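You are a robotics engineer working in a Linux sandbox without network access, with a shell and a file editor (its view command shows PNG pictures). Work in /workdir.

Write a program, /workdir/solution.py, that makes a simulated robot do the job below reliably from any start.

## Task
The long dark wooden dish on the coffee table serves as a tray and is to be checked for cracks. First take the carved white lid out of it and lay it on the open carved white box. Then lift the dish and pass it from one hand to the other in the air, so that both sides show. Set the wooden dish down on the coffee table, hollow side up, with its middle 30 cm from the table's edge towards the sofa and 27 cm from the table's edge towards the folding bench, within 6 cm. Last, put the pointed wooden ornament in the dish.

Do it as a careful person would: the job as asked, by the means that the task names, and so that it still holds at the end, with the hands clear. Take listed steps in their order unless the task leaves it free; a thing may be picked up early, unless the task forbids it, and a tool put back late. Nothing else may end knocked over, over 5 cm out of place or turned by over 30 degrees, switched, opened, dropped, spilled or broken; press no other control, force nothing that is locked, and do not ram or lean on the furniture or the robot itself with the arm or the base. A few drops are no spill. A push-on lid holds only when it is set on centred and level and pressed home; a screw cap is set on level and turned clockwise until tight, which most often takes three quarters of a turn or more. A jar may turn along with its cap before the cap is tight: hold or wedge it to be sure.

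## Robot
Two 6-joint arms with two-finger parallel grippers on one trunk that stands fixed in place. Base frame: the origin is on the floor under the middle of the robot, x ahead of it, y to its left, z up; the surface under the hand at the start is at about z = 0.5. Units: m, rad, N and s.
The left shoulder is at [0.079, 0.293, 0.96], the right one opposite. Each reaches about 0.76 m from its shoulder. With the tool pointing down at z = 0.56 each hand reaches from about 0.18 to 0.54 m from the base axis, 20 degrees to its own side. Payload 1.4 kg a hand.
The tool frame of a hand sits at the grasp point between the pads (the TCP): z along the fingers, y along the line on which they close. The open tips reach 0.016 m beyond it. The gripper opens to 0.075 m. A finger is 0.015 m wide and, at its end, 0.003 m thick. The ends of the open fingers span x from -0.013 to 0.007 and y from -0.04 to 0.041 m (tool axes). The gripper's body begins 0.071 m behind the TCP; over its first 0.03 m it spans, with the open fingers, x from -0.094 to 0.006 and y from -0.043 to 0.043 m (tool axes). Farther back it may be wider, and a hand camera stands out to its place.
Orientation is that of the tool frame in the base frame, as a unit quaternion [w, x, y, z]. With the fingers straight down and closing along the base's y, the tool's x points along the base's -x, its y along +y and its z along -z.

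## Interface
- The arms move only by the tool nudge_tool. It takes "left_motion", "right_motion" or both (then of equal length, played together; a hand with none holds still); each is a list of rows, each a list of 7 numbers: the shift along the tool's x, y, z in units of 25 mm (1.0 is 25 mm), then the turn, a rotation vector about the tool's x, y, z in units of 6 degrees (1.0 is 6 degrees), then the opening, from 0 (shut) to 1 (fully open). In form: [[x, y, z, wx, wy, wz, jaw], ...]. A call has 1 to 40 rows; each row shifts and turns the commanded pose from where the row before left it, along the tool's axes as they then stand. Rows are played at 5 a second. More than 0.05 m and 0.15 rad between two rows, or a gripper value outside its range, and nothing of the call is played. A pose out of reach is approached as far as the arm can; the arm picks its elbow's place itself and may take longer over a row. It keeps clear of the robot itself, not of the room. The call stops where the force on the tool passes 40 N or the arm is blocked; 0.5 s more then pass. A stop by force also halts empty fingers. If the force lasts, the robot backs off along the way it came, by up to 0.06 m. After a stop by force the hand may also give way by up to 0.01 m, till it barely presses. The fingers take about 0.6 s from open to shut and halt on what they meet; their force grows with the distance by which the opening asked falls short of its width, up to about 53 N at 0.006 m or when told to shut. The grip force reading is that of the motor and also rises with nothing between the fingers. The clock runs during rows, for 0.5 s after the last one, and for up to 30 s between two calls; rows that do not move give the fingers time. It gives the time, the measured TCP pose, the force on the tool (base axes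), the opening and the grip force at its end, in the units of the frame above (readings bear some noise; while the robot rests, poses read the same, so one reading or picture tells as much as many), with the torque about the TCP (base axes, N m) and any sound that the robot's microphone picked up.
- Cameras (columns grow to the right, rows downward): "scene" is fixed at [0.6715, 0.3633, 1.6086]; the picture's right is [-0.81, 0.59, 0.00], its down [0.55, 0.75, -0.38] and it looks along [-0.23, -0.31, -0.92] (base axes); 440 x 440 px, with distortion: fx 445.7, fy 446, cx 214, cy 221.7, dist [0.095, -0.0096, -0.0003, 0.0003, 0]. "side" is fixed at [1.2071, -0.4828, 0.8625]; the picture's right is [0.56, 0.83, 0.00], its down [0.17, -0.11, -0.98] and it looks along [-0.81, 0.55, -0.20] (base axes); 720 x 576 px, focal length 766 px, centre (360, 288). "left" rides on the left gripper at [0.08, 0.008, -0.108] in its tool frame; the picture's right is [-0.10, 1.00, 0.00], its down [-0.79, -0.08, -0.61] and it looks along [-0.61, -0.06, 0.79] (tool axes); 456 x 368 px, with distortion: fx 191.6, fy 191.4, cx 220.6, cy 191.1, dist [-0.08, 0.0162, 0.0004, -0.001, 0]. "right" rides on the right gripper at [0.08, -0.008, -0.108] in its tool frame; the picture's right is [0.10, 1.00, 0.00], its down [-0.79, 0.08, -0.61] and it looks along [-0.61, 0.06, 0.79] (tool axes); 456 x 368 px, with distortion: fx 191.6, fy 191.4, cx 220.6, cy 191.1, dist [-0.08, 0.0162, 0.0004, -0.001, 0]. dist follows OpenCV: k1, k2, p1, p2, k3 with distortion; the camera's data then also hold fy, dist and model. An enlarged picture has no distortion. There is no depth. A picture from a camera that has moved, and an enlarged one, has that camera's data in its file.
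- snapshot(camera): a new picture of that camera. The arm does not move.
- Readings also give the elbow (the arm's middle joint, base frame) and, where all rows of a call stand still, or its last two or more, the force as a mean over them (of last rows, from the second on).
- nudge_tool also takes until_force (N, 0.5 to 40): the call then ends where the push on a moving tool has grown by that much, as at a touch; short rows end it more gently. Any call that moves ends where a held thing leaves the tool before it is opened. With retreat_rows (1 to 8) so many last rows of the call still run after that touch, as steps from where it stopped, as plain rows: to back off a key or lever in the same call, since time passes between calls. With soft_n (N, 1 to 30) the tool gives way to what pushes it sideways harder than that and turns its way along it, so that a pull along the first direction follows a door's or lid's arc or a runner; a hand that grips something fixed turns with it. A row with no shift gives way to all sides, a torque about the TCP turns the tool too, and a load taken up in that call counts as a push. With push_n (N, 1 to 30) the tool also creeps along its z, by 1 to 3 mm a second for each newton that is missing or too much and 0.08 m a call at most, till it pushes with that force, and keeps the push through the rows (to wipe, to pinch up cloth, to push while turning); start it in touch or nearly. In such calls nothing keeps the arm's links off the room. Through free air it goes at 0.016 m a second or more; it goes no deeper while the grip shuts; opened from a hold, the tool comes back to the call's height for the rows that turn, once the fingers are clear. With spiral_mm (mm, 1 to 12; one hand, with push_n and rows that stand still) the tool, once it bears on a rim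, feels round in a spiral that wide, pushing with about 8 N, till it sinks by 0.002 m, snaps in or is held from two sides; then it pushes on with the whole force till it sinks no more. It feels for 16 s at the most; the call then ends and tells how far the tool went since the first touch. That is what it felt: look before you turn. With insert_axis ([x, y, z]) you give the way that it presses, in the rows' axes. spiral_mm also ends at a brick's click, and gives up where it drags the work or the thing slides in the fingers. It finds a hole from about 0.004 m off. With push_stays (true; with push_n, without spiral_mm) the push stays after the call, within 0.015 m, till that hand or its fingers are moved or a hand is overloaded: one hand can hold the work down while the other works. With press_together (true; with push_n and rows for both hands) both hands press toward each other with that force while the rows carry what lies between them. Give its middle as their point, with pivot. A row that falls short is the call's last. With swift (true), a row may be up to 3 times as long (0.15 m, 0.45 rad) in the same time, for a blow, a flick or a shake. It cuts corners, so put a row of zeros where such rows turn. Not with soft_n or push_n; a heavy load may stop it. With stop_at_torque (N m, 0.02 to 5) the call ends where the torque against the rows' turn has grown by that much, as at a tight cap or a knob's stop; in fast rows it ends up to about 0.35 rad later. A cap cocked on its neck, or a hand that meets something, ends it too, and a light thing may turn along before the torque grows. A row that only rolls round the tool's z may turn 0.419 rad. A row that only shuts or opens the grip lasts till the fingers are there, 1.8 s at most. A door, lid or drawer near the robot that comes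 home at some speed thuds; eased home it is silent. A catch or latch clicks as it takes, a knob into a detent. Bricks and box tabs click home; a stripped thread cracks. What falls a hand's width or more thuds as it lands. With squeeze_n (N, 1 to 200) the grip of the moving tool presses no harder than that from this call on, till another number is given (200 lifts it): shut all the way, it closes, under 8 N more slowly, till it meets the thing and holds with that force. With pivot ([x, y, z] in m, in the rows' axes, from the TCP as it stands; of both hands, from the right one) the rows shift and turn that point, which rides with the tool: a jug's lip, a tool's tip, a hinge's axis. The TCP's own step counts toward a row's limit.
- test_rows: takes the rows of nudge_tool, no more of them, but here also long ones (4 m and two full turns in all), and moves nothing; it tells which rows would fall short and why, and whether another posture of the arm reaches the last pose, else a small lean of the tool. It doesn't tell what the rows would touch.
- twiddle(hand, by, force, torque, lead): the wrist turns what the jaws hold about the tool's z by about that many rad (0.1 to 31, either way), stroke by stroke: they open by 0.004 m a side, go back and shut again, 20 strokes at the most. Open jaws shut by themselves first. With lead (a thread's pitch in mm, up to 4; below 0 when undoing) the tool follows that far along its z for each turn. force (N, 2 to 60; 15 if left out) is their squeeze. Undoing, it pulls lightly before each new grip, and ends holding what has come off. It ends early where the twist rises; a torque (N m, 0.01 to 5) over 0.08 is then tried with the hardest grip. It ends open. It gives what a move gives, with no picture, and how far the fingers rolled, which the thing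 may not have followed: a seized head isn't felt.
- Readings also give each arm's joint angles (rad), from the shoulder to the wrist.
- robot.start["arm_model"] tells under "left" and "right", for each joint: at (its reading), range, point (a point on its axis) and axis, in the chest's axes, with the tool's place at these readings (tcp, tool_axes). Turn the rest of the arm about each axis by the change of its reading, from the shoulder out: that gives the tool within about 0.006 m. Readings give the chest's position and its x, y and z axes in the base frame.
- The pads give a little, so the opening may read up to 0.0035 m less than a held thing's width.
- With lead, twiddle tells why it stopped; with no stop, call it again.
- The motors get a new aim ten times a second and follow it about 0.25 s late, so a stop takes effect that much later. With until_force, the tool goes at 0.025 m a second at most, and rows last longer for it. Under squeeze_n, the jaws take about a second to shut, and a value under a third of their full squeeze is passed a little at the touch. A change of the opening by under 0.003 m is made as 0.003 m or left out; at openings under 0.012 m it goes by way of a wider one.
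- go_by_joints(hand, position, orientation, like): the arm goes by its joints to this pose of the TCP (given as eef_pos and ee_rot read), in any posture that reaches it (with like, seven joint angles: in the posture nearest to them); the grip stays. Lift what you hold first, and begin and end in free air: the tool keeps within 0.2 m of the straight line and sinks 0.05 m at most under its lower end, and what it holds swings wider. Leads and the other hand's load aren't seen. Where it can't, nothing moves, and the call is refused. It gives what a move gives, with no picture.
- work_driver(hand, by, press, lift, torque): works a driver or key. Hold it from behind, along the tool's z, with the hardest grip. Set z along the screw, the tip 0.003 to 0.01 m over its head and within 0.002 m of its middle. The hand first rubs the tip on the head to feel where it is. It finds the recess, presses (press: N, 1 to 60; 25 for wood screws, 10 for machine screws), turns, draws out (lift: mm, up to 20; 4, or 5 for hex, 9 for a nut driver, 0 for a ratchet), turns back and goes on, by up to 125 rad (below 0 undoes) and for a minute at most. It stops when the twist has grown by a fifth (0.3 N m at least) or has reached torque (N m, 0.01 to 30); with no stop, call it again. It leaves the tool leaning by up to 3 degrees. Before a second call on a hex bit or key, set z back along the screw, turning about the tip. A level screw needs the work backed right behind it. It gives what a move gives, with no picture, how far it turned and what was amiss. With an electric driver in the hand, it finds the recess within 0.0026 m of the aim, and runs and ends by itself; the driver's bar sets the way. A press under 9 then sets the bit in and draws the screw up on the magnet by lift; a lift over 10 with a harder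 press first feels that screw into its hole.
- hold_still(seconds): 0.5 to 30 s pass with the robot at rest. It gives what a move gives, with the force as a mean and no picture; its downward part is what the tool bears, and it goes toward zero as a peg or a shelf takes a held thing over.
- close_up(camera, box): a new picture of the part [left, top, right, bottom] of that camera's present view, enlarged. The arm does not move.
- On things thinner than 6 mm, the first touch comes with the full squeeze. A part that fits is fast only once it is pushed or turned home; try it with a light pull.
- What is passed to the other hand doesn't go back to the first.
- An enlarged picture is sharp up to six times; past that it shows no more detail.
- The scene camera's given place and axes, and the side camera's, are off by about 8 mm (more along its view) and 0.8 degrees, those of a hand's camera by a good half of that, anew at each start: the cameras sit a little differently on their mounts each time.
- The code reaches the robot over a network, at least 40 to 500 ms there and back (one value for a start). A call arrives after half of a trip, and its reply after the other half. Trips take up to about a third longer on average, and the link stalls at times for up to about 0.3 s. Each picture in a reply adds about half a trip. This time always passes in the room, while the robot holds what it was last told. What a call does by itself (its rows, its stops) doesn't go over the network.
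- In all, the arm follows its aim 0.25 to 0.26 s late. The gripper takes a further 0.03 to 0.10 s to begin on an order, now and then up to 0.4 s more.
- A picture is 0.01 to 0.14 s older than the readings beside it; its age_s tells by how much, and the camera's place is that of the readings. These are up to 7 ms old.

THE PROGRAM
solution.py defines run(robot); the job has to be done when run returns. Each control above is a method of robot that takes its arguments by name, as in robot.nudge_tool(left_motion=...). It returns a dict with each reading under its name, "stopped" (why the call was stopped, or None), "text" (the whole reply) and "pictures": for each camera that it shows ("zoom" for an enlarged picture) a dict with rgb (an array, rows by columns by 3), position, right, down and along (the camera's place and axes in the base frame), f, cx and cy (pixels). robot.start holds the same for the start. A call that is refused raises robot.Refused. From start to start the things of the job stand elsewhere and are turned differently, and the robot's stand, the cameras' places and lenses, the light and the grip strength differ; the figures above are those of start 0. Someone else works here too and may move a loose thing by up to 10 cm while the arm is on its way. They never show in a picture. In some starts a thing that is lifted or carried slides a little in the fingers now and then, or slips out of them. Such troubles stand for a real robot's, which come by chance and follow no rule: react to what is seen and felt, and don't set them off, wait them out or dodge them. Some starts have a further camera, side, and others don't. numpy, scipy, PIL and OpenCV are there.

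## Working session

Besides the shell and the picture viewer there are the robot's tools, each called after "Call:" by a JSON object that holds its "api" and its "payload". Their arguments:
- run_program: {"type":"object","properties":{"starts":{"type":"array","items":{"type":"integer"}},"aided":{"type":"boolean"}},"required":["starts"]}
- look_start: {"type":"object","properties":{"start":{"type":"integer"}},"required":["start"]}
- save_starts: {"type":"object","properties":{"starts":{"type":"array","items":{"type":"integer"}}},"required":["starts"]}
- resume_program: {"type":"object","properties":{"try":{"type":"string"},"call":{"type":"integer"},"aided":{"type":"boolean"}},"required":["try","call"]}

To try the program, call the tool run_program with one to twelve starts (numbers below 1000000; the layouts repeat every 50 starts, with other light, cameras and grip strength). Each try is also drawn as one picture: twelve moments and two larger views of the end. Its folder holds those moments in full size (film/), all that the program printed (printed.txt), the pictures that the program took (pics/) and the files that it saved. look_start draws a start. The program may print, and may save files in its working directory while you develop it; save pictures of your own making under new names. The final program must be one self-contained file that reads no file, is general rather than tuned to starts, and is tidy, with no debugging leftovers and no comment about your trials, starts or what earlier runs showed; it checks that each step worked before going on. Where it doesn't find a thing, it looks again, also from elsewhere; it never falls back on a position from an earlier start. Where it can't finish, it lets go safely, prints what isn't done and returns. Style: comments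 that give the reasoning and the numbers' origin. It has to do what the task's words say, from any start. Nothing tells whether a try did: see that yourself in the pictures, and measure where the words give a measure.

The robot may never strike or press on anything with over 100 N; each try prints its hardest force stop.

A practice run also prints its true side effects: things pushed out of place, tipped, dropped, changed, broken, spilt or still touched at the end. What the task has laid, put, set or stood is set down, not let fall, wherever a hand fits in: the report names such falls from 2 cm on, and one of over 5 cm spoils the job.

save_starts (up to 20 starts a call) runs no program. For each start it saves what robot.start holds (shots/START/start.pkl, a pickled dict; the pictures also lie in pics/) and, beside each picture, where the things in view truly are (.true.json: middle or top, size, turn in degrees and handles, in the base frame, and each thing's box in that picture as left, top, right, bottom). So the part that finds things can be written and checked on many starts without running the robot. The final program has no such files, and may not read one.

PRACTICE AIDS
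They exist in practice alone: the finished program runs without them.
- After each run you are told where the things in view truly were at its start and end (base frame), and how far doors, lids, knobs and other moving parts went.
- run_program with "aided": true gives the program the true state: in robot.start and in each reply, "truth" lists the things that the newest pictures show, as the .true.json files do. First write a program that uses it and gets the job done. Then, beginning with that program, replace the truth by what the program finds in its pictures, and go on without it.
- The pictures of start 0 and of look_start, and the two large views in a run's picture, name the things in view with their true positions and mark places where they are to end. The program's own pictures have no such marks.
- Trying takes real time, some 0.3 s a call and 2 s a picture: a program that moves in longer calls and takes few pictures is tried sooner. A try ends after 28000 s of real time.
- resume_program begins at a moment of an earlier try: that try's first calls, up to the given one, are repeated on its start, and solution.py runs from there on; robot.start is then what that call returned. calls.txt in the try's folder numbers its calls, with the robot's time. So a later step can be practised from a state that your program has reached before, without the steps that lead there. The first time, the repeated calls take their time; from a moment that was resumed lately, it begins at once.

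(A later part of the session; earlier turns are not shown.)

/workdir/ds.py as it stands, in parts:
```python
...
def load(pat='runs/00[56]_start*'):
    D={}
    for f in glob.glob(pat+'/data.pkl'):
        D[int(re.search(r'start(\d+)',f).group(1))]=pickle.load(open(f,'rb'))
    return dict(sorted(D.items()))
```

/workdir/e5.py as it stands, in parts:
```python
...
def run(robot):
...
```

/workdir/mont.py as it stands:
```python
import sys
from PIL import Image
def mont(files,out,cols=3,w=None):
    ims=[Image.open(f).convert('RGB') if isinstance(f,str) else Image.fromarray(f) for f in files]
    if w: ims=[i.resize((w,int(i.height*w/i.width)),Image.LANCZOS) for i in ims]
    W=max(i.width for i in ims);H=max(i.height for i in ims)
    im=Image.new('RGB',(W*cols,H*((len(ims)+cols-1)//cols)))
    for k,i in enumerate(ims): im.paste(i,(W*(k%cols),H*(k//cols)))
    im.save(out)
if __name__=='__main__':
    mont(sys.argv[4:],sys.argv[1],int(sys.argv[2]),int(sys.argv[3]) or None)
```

```bash
cd /workdir; tail -n +11 runs/013*/dbg.txt; python mont.py v/a.png 4 400 runs/013*/d*{box,dish}.jpg; python mont.py v/b.png 3 520 runs/013*/d*side.jpg
```

```text
[10] room candle [418. -28. 500.] -0 | dish [ 547. -127.  500.] 61 | box [445.  97. 529.] 12 | lid [ 547. -128.  533.] 1 | ornament [681. 154. 500.] 158 |
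[10] lid plan right 0.31616963405624116 (0, 0, 30)
[11] right travel 0.057 0 0.04
[14] right sees [ 3.9 -2.7 -2.3] [ 5.8 13.3  6.1] 0.96 200
[14]    offset [-1.3 -7.7 -4.9] skew [ 2.2  2.7 -3.9]
[16] right sees [ 0.2 -0.   0.5] [-1.1  3.   1.1] 0.93 200
[16]    offset [ -0.2 -10.5  -6. ] skew [ 2.6  2.7 -3.7]
[19] at grasp [-3.2  0.1  0.7 -0.1 -0.4  0.1]
[20] gap 0.0672 53.1
[22] right sees [-0.2  1.9 -0.4] [-3.1  0.6 -0.8] 0.92 174
[22] right travel 0.053 0.13 0.08
[23] STOPPED stopped in row 6 (right hand): the held thing left the tool; the commanded pose is now the measured one
[23] Traceback (most recent call last):
  File "solution.py", line 1109, in run
    try: _run(rec)
         ~~~~^^^^^
  File "solution.py", line 1063, in run
    job.lay_lid()
    ~~~~~~~~~~~^^
  File "solution.py", line 1041, in lay_lid
    self.travel(arm, shifted(seat @ inv(held), 0.07 * Z), apply(held, LID.corners))
    ~~~~~~~~~~~^^^^^^^^^^^^^^^^^^^^^^^^^^^^^^^^^^^^^^^^^^^^^^^^^^^^^^^^^^^^^^^^^^^^
  File "solution.py", line 950, in travel
    arm.move(a)
    ~~~~~~~~^^^
  File "solution.py", line 735, in move
    self._play(aims)
    ~~~~~~~~~~^^^^^^
  File "solution.py", line 750, in _play
    raise Setback(f"the {self.name} arm was stopped: {stopped}")
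<run_path>.Setback: the right arm was stopped: stopped in row 6 (right hand): the held thing left the tool; the commanded pose is now the measured one

[23] end time [31.2]Traceback (most recent call last):
  File "/workdir/mont.py", line 11, in <module>
    mont(sys.argv[4:],sys.argv[1],int(sys.argv[2]),int(sys.argv[3]) or None)
    ~~~~^^^^^^^^^^^^^^^^^^^^^^^^^^^^^^^^^^^^^^^^^^^^^^^^^^^^^^^^^^^^^^^^^^^^
  File "/workdir/mont.py", line 4, in mont
    ims=[Image.open(f).convert('RGB') if isinstance(f,str) else Image.fromarray(f) for f in files]
         ~~~~~~~~~~^^^
    fp = builtins.open(filename, "rb")
FileNotFoundError: [Errno 2] No such file or directory: 'runs/013*/d*box.jpg'
Traceback (most recent call last):
  File "/workdir/mont.py", line 11, in <module>
    mont(sys.argv[4:],sys.argv[1],int(sys.argv[2]),int(sys.argv[3]) or None)
    ~~~~^^^^^^^^^^^^^^^^^^^^^^^^^^^^^^^^^^^^^^^^^^^^^^^^^^^^^^^^^^^^^^^^^^^^
  File "/workdir/mont.py", line 4, in mont
    ims=[Image.open(f).convert('RGB') if isinstance(f,str) else Image.fromarray(f) for f in files]
         ~~~~~~~~~~^^^
FileNotFoundError: [Errno 2] No such file or directory: 'runs/013*/d*side.jpg'
```

View /workdir/v/a.png

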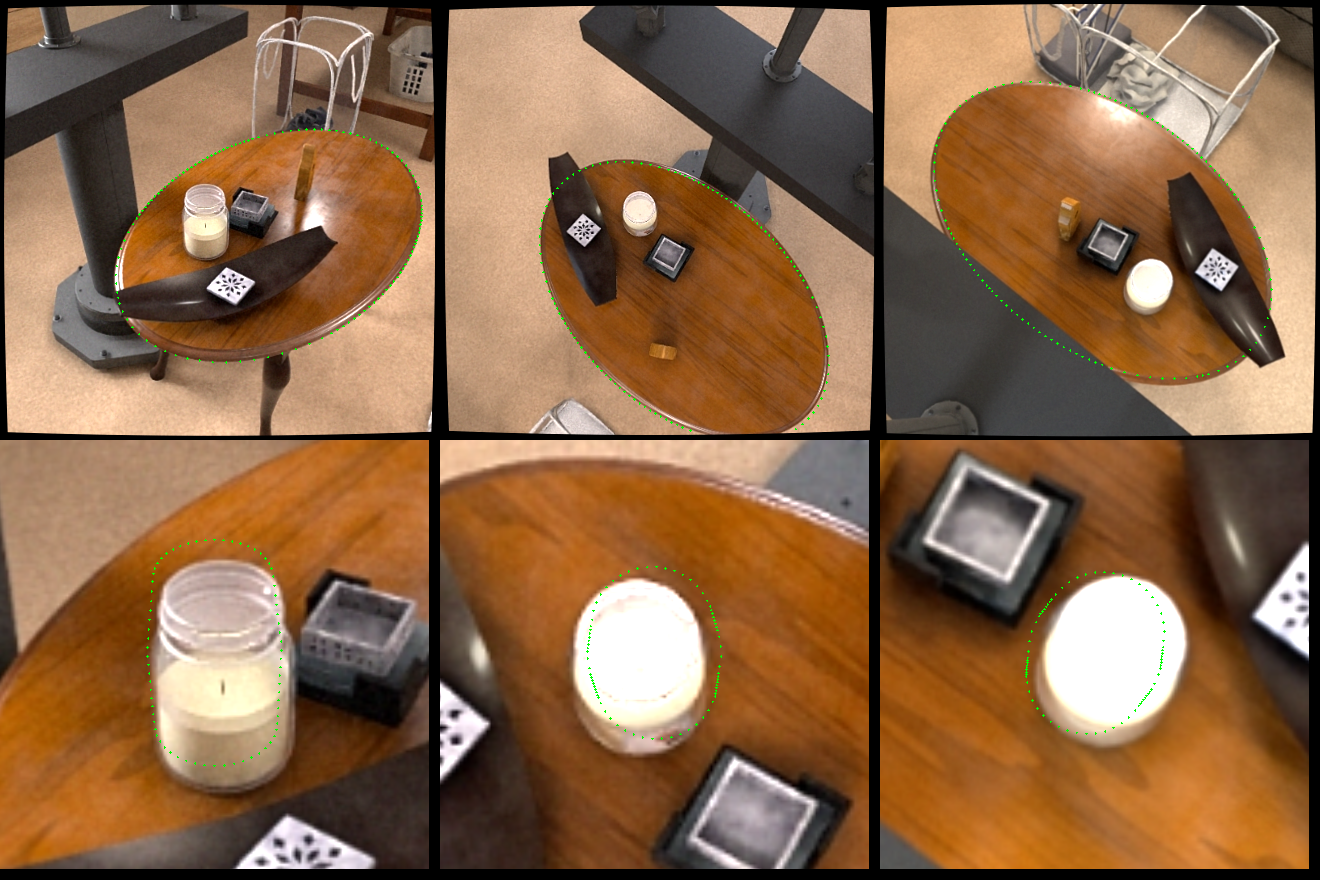

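View /workdir/v/b.png

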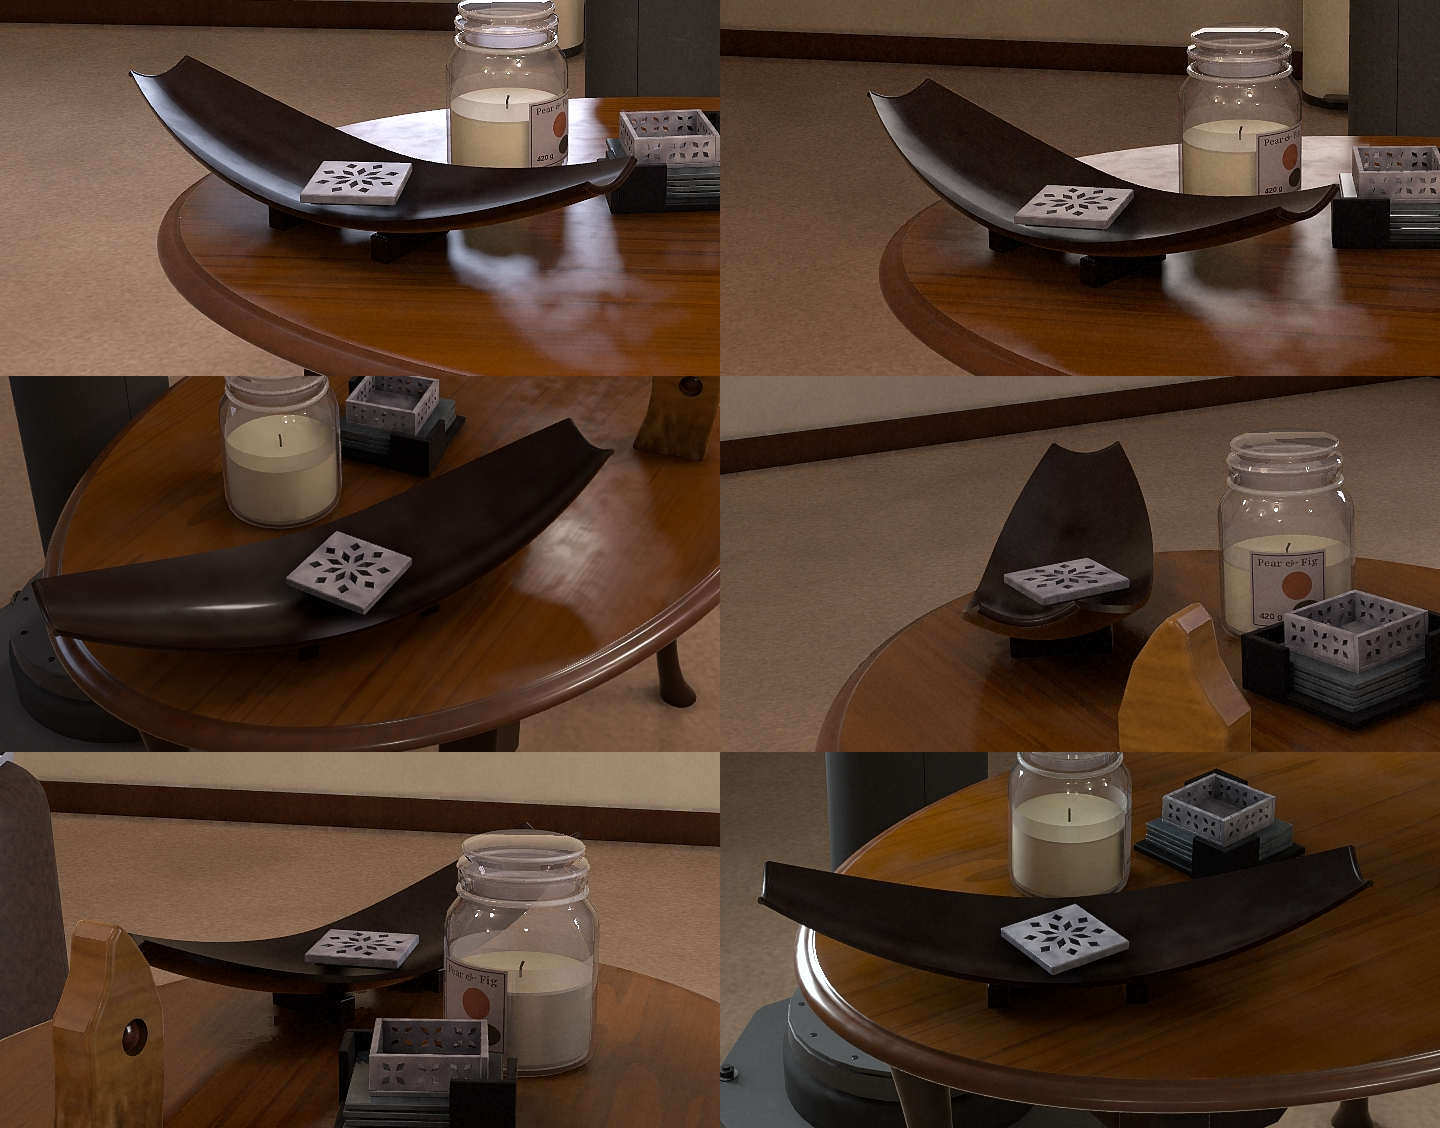

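```bash
cd /workdir; python - <<'EOF'
import pickle,numpy as np
log=pickle.load(open('/workdir/runs/013_start0/rec.pkl','rb'))
for i,(n,k,r) in enumerate(log[1:],1):
    if n=='nudge_tool' and i>18: print(i,len(k['right_motion']),r['time'],r['right_eef_pos'],r['right_wrist_force'],r['right_finger_gap'],r['right_grip_force'])
print(log[23][2]['text'][-420:]); print(log[23][2].keys())
EOF
ls runs/013*; cat runs/013*/calls.txt | tail -4
```

```text
19 4 24.4 [0.5441, -0.1174, 0.552] [-1.1, 0.3, 2.6] 0.075 0.1
20 1 26.0 [0.5442, -0.1167, 0.5521] [-3.0, -0.2, 3.1] 0.0672 53.1
21 9 28.4 [0.5365, -0.1206, 0.5851] [1.8, 0.8, -3.1] 0.0672 53.3
23 9 31.2 [0.5357, -0.1199, 0.6794] [-0.2, -0.1, 0.1] 0.0 40.2
ight_finger_gap: 0.0
right_grip_force: 40.2
right_joint angles: [0.38, 1.044, 0.0, 1.599, -0.047, 1.726, 0.382]
right_elbow: [0.2899, -0.2081, 1.093]
right joints allow a turn about the tool's z of: [1.571, -2.443]
chest position: [0.0001, 0.0, 0.9601]
chest axes: [[1.0, 0.0, 0.0], [0.0, 1.0, 0.0], [0.0, 0.0, 1.0]]
stopped in row 6 (right hand): the held thing left the tool; the commanded pose is now the measured one
dict_keys(['stopped', 'text', 'time', 'left_eef_pos', 'left_ee_rot', 'left_wrist_force', 'left_wrist_torque', 'left_finger_gap', 'left_grip_force', 'left_joint angles', 'left_elbow', 'right_eef_pos', 'right_ee_rot', 'right_wrist_force', 'right_wrist_torque', 'right_finger_gap', 'right_grip_force', 'right_joint angles', 'right_elbow', "right joints allow a turn about the tool's z of", 'chest position', 'chest axes', 'stopped in row 6 (right hand)', 'pictures'])
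calls.txt
d002_fingers.jpg
d004_fingers.jpg
d014_lid.jpg
d016_lid.jpg
d022_lid.jpg
dbg.txt
film
film.png
pics
printed.txt
rec.pkl
solution.py
views.pkl
20 26.0 s nudge_tool
21 28.4 s nudge_tool
22 28.5 s close_up
23 31.2 s nudge_tool
```

Call:
{"api": "run_program", "payload": {"starts": [0,3]}}

```text
start 0: the program ran to its end; ended at 68 s after 49 calls; force stops 0; side effects: long dish is still touched; picture: runs/014_start0/film.png
truly, at the start (base frame, m): carved lid middle [0.545, -0.125, 0.535], turned -90.0 degrees; carved box middle [0.445, 0.101, 0.541], turned -79.0 degrees; wooden dish middle [0.545, -0.125, 0.546], turned -120.0 degrees; coffee table top [0.47, 0.38, 0.5], turned -90.0 degrees; wooden ornament middle [0.682, 0.157, 0.571], turned 158.0 degrees; glass lid middle [0.414, -0.03, 0.628], turned -90.0 degrees; jar candle middle [0.414, -0.03, 0.562], turned 148.0 degrees; glass coaster middle [0.447, 0.101, 0.526], turned -80.0 degrees; glass coaster middle [0.447, 0.102, 0.521], turned -81.0 degrees; glass coaster middle [0.447, 0.101, 0.516], turned -80.0 degrees; glass coaster middle [0.447, 0.102, 0.511], turned -82.0 degrees; coaster stand middle [0.447, 0.102, 0.523], turned -81.0 degrees
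truly, at the end (base frame, m): carved lid middle [0.446, 0.104, 0.559], turned -79.0 degrees; carved box middle [0.445, 0.101, 0.541], turned -79.0 degrees; wooden dish middle [0.567, -0.142, 0.729], turned -134.0 degrees; coffee table top [0.47, 0.38, 0.5], turned -90.0 degrees; wooden ornament middle [0.682, 0.157, 0.571], turned 158.0 degrees; glass lid middle [0.414, -0.03, 0.628], turned -90.0 degrees; jar candle middle [0.414, -0.03, 0.562], turned 148.0 degrees

start 3: the program ran to its end; ended at 61 s after 48 calls; force stops 0; side effects: long dish is still touched; picture: runs/014_start3/film.png
truly, at the start (base frame, m): carved lid middle [0.495, -0.225, 0.535], turned -90.0 degrees; carved box middle [0.395, 0.001, 0.541], turned -79.0 degrees; wooden dish middle [0.495, -0.225, 0.546], turned -120.0 degrees; coffee table top [0.42, 0.28, 0.5], turned -90.0 degrees; wooden ornament middle [0.577, 0.166, 0.571], turned -93.0 degrees; glass lid middle [0.364, -0.13, 0.628], turned -90.0 degrees; glass coaster middle [0.397, 0.001, 0.526], turned -80.0 degrees; glass coaster middle [0.397, 0.002, 0.521], turned -81.0 degrees; jar candle middle [0.364, -0.13, 0.562], turned 148.0 degrees; glass coaster middle [0.397, 0.001, 0.516], turned -80.0 degrees; glass coaster middle [0.397, 0.002, 0.511], turned -82.0 degrees; coaster stand middle [0.397, 0.002, 0.523], turned -81.0 degrees
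truly, at the end (base frame, m): carved lid middle [0.392, 0.002, 0.559], turned -78.0 degrees; carved box middle [0.395, 0.0, 0.541], turned -79.0 degrees; wooden dish middle [0.487, -0.234, 0.74], turned -122.0 degrees; coffee table top [0.42, 0.28, 0.5], turned -90.0 degrees; wooden ornament middle [0.577, 0.166, 0.571], turned -93.0 degrees; glass lid middle [0.364, -0.13, 0.628], turned -90.0 degrees; jar candle middle [0.364, -0.13, 0.562], turned 148.0 degrees
```

```bash
cd /workdir; for d in runs/014*; do echo $d; tail -n +12 $d/dbg.txt | grep -v -E "^  |Traceback|run_path"; done
```

```text
runs/014_start0
[10] lid plan right 0.32019559504493694 (0, 0, 30)
[11] right travel 0.057 0 0.04
[14] right sees [ 3.9 -2.6 -2.2] [ 5.3 13.7  5.6] 0.96 200
[14]    offset [-0.8 -8.1 -4.4] skew [ 2.3  2.7 -3.8]
[16] right sees [ 0.3 -0.2  0.3] [-0.3  2.5  1.7] 0.93 200
[16]    offset [ -0.3 -10.4  -6. ] skew [ 2.7  2.9 -3.7]
[18] at grasp [-3.6 -0.   0.4 -0.  -0.6  0.4]
[19] gap 0.0672 53.0
[21] right sees [-0.   2.   0.1] [-3.6  0.5 -1.3] 0.92 175
[21] right travel 0.053 0.13 0.08
[25] right sees [ 0.4  0.8 -0.8] [-4.6  6.4  2.1] 0.83 208
[25]    offset [  2.7 -15.9  -8.1] skew [ 2.7  2.1 -4.7]
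[27] right sees [-0.  -0.6  0.5] [-1.7  2.7 -0.2] 0.57 149
[27]    offset [  5.2 -18.6  -7.8] skew [ 2.9  2.7 -4.2]
[28] right sees [ 0.  -0.1 -0.1] [-0.1 -0.   0.1] 0.85 173
[30] at seat [ 3.4  2.3  4.1 -0.2 -0.8 -0.2]
[33] right sees [ 0.4  0.9 -0. ] [3.5 4.2 3.3] 0.90 200
[33] comfort 0.89909995594518 0.7608858177074517
[34] right travel 0.049 0.19 0.08
[38] right sees [-2.3 -0.9  1.9] [ -8.8 -25.9  -3.7] 0.43 126
[38]    offset [  8.7   7.6 -10.3] skew [ 1.5  1.7 -1.6]
[40] right sees [ 0.1 -0.7  1.1] [-0.2  2.3 -1. ] 0.46 124
[40]    offset [ 5.9  7.9 -7.4] skew [ 1.9  0.9 -0.7]
[42] gap 0.0062 [-3.1, 1.7, 5.1] [-0.16, -0.06, 0.03]
[44] gap 0.0062 [2.5, -0.8, -7.4] [-0.35, 0.25, 0.06] [  9.1 -17.5   2.8   4.4  -0.4   1.1]
[46] right sees [ 6.8  6.3 -5.5] [-5.  -2.6 11.9] 0.36 91
[47] gap 0.0059 [0.0, 1.4, -5.1] [-0.35, 0.28, 0.0]
[49] right sees [ 3.6  6.5 -3.1] [-4.2 -7.   6.1] 0.43 90
[49] end time [67.6]
runs/014_start3
[10] lid plan right 0.9733333333333334 (0, 0, 12)
[11] right travel 0.066 0 0
[13] right sees [ 1.9 -0.1 -1.3] [-5.8 15.9 -3.2] 0.93 200
[13]    offset [  6.2 -12.5   3.6] skew [ 1.5  0.1 -1.7]
[15] right sees [ 0.5 -0.1  0.3] [-0.5  1.1 -0. ] 0.91 200
[15]    offset [  6.8 -13.3   3.6] skew [ 2.1  0.2 -1.5]
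[17] at grasp [-2.3  0.6 -0.9 -0.1 -0.5  0. ]
[18] gap 0.0673 51.7
[20] right sees [0.3 1.5 0.3] [-2.1  0.2 -1.1] 0.90 178
[20] right travel 0.056 0.13 0.08
[24] right sees [ 0.5 -0.1 -0.3] [-4.2  1.   1.9] 0.78 137
[24]    offset [ 11.2 -13.4   1.7] skew [ 2.5  0.4 -1.9]
[26] right sees [ 0.  -0.5  0.4] [-3.3  2.6  4.9] 0.48 101
[26]    offset [ 15.1 -16.1  -3.3] skew [ 2.5  0.8 -1.6]
[27] right sees [-0.1 -0.  -0. ] [ 0.2  0.  -0.1] 0.79 179
[29] at seat [ 2.   0.3 -0.4  0.1 -0.2  0.3]
[32] right sees [-0.3  1.5  0.2] [ 1.8 -0.5 -2.3] 0.76 200
[32] comfort 0.8139453808248686 0.7217667684692137
[33] right travel 0.044 0.19 0.04
[37] right sees [-0.8  1.6 -1.3] [  7.1 -18.5  -8.2] 0.49 125
[37]    offset [10.1 -2.3 -2. ] skew [ 1.   1.7 -2.9]
[39] right sees [-0.1 -0.6  0.7] [0.6 3.7 1.3] 0.48 121
[39]    offset [ 7.8 -4.6 -2.4] skew [ 1.2  1.2 -2.1]
[41] gap 0.0079 [2.3, -3.4, 0.2] [-0.24, 0.01, 0.01]
[43] gap 0.0083 [1.9, -2.3, -6.4] [-0.44, 0.28, -0.04] [  7.6 -16.4   0.6   4.    1.5  -0.7]
[45] right sees [ 4.5  2.8 -3.4] [ 1.6 -2.4  8.9] 0.47 98
[46] gap 0.0083 [1.4, -1.8, -5.8] [-0.56, 0.38, 0.06]
[48] right sees [ 5.8  4.6 -4.2] [0.2 1.7 7.4] 0.57 95
[48] end time [61.1]
```

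```bash
cd /workdir
python mont.py v/a.png 4 380 runs/014*/d*box.jpg runs/014_start0/d*dish.jpg runs/014_start3/d*dish.jpg;  python mont.py v/b.png 3 480 runs/014*/d*side.jpg
```

```text
(no output)
```

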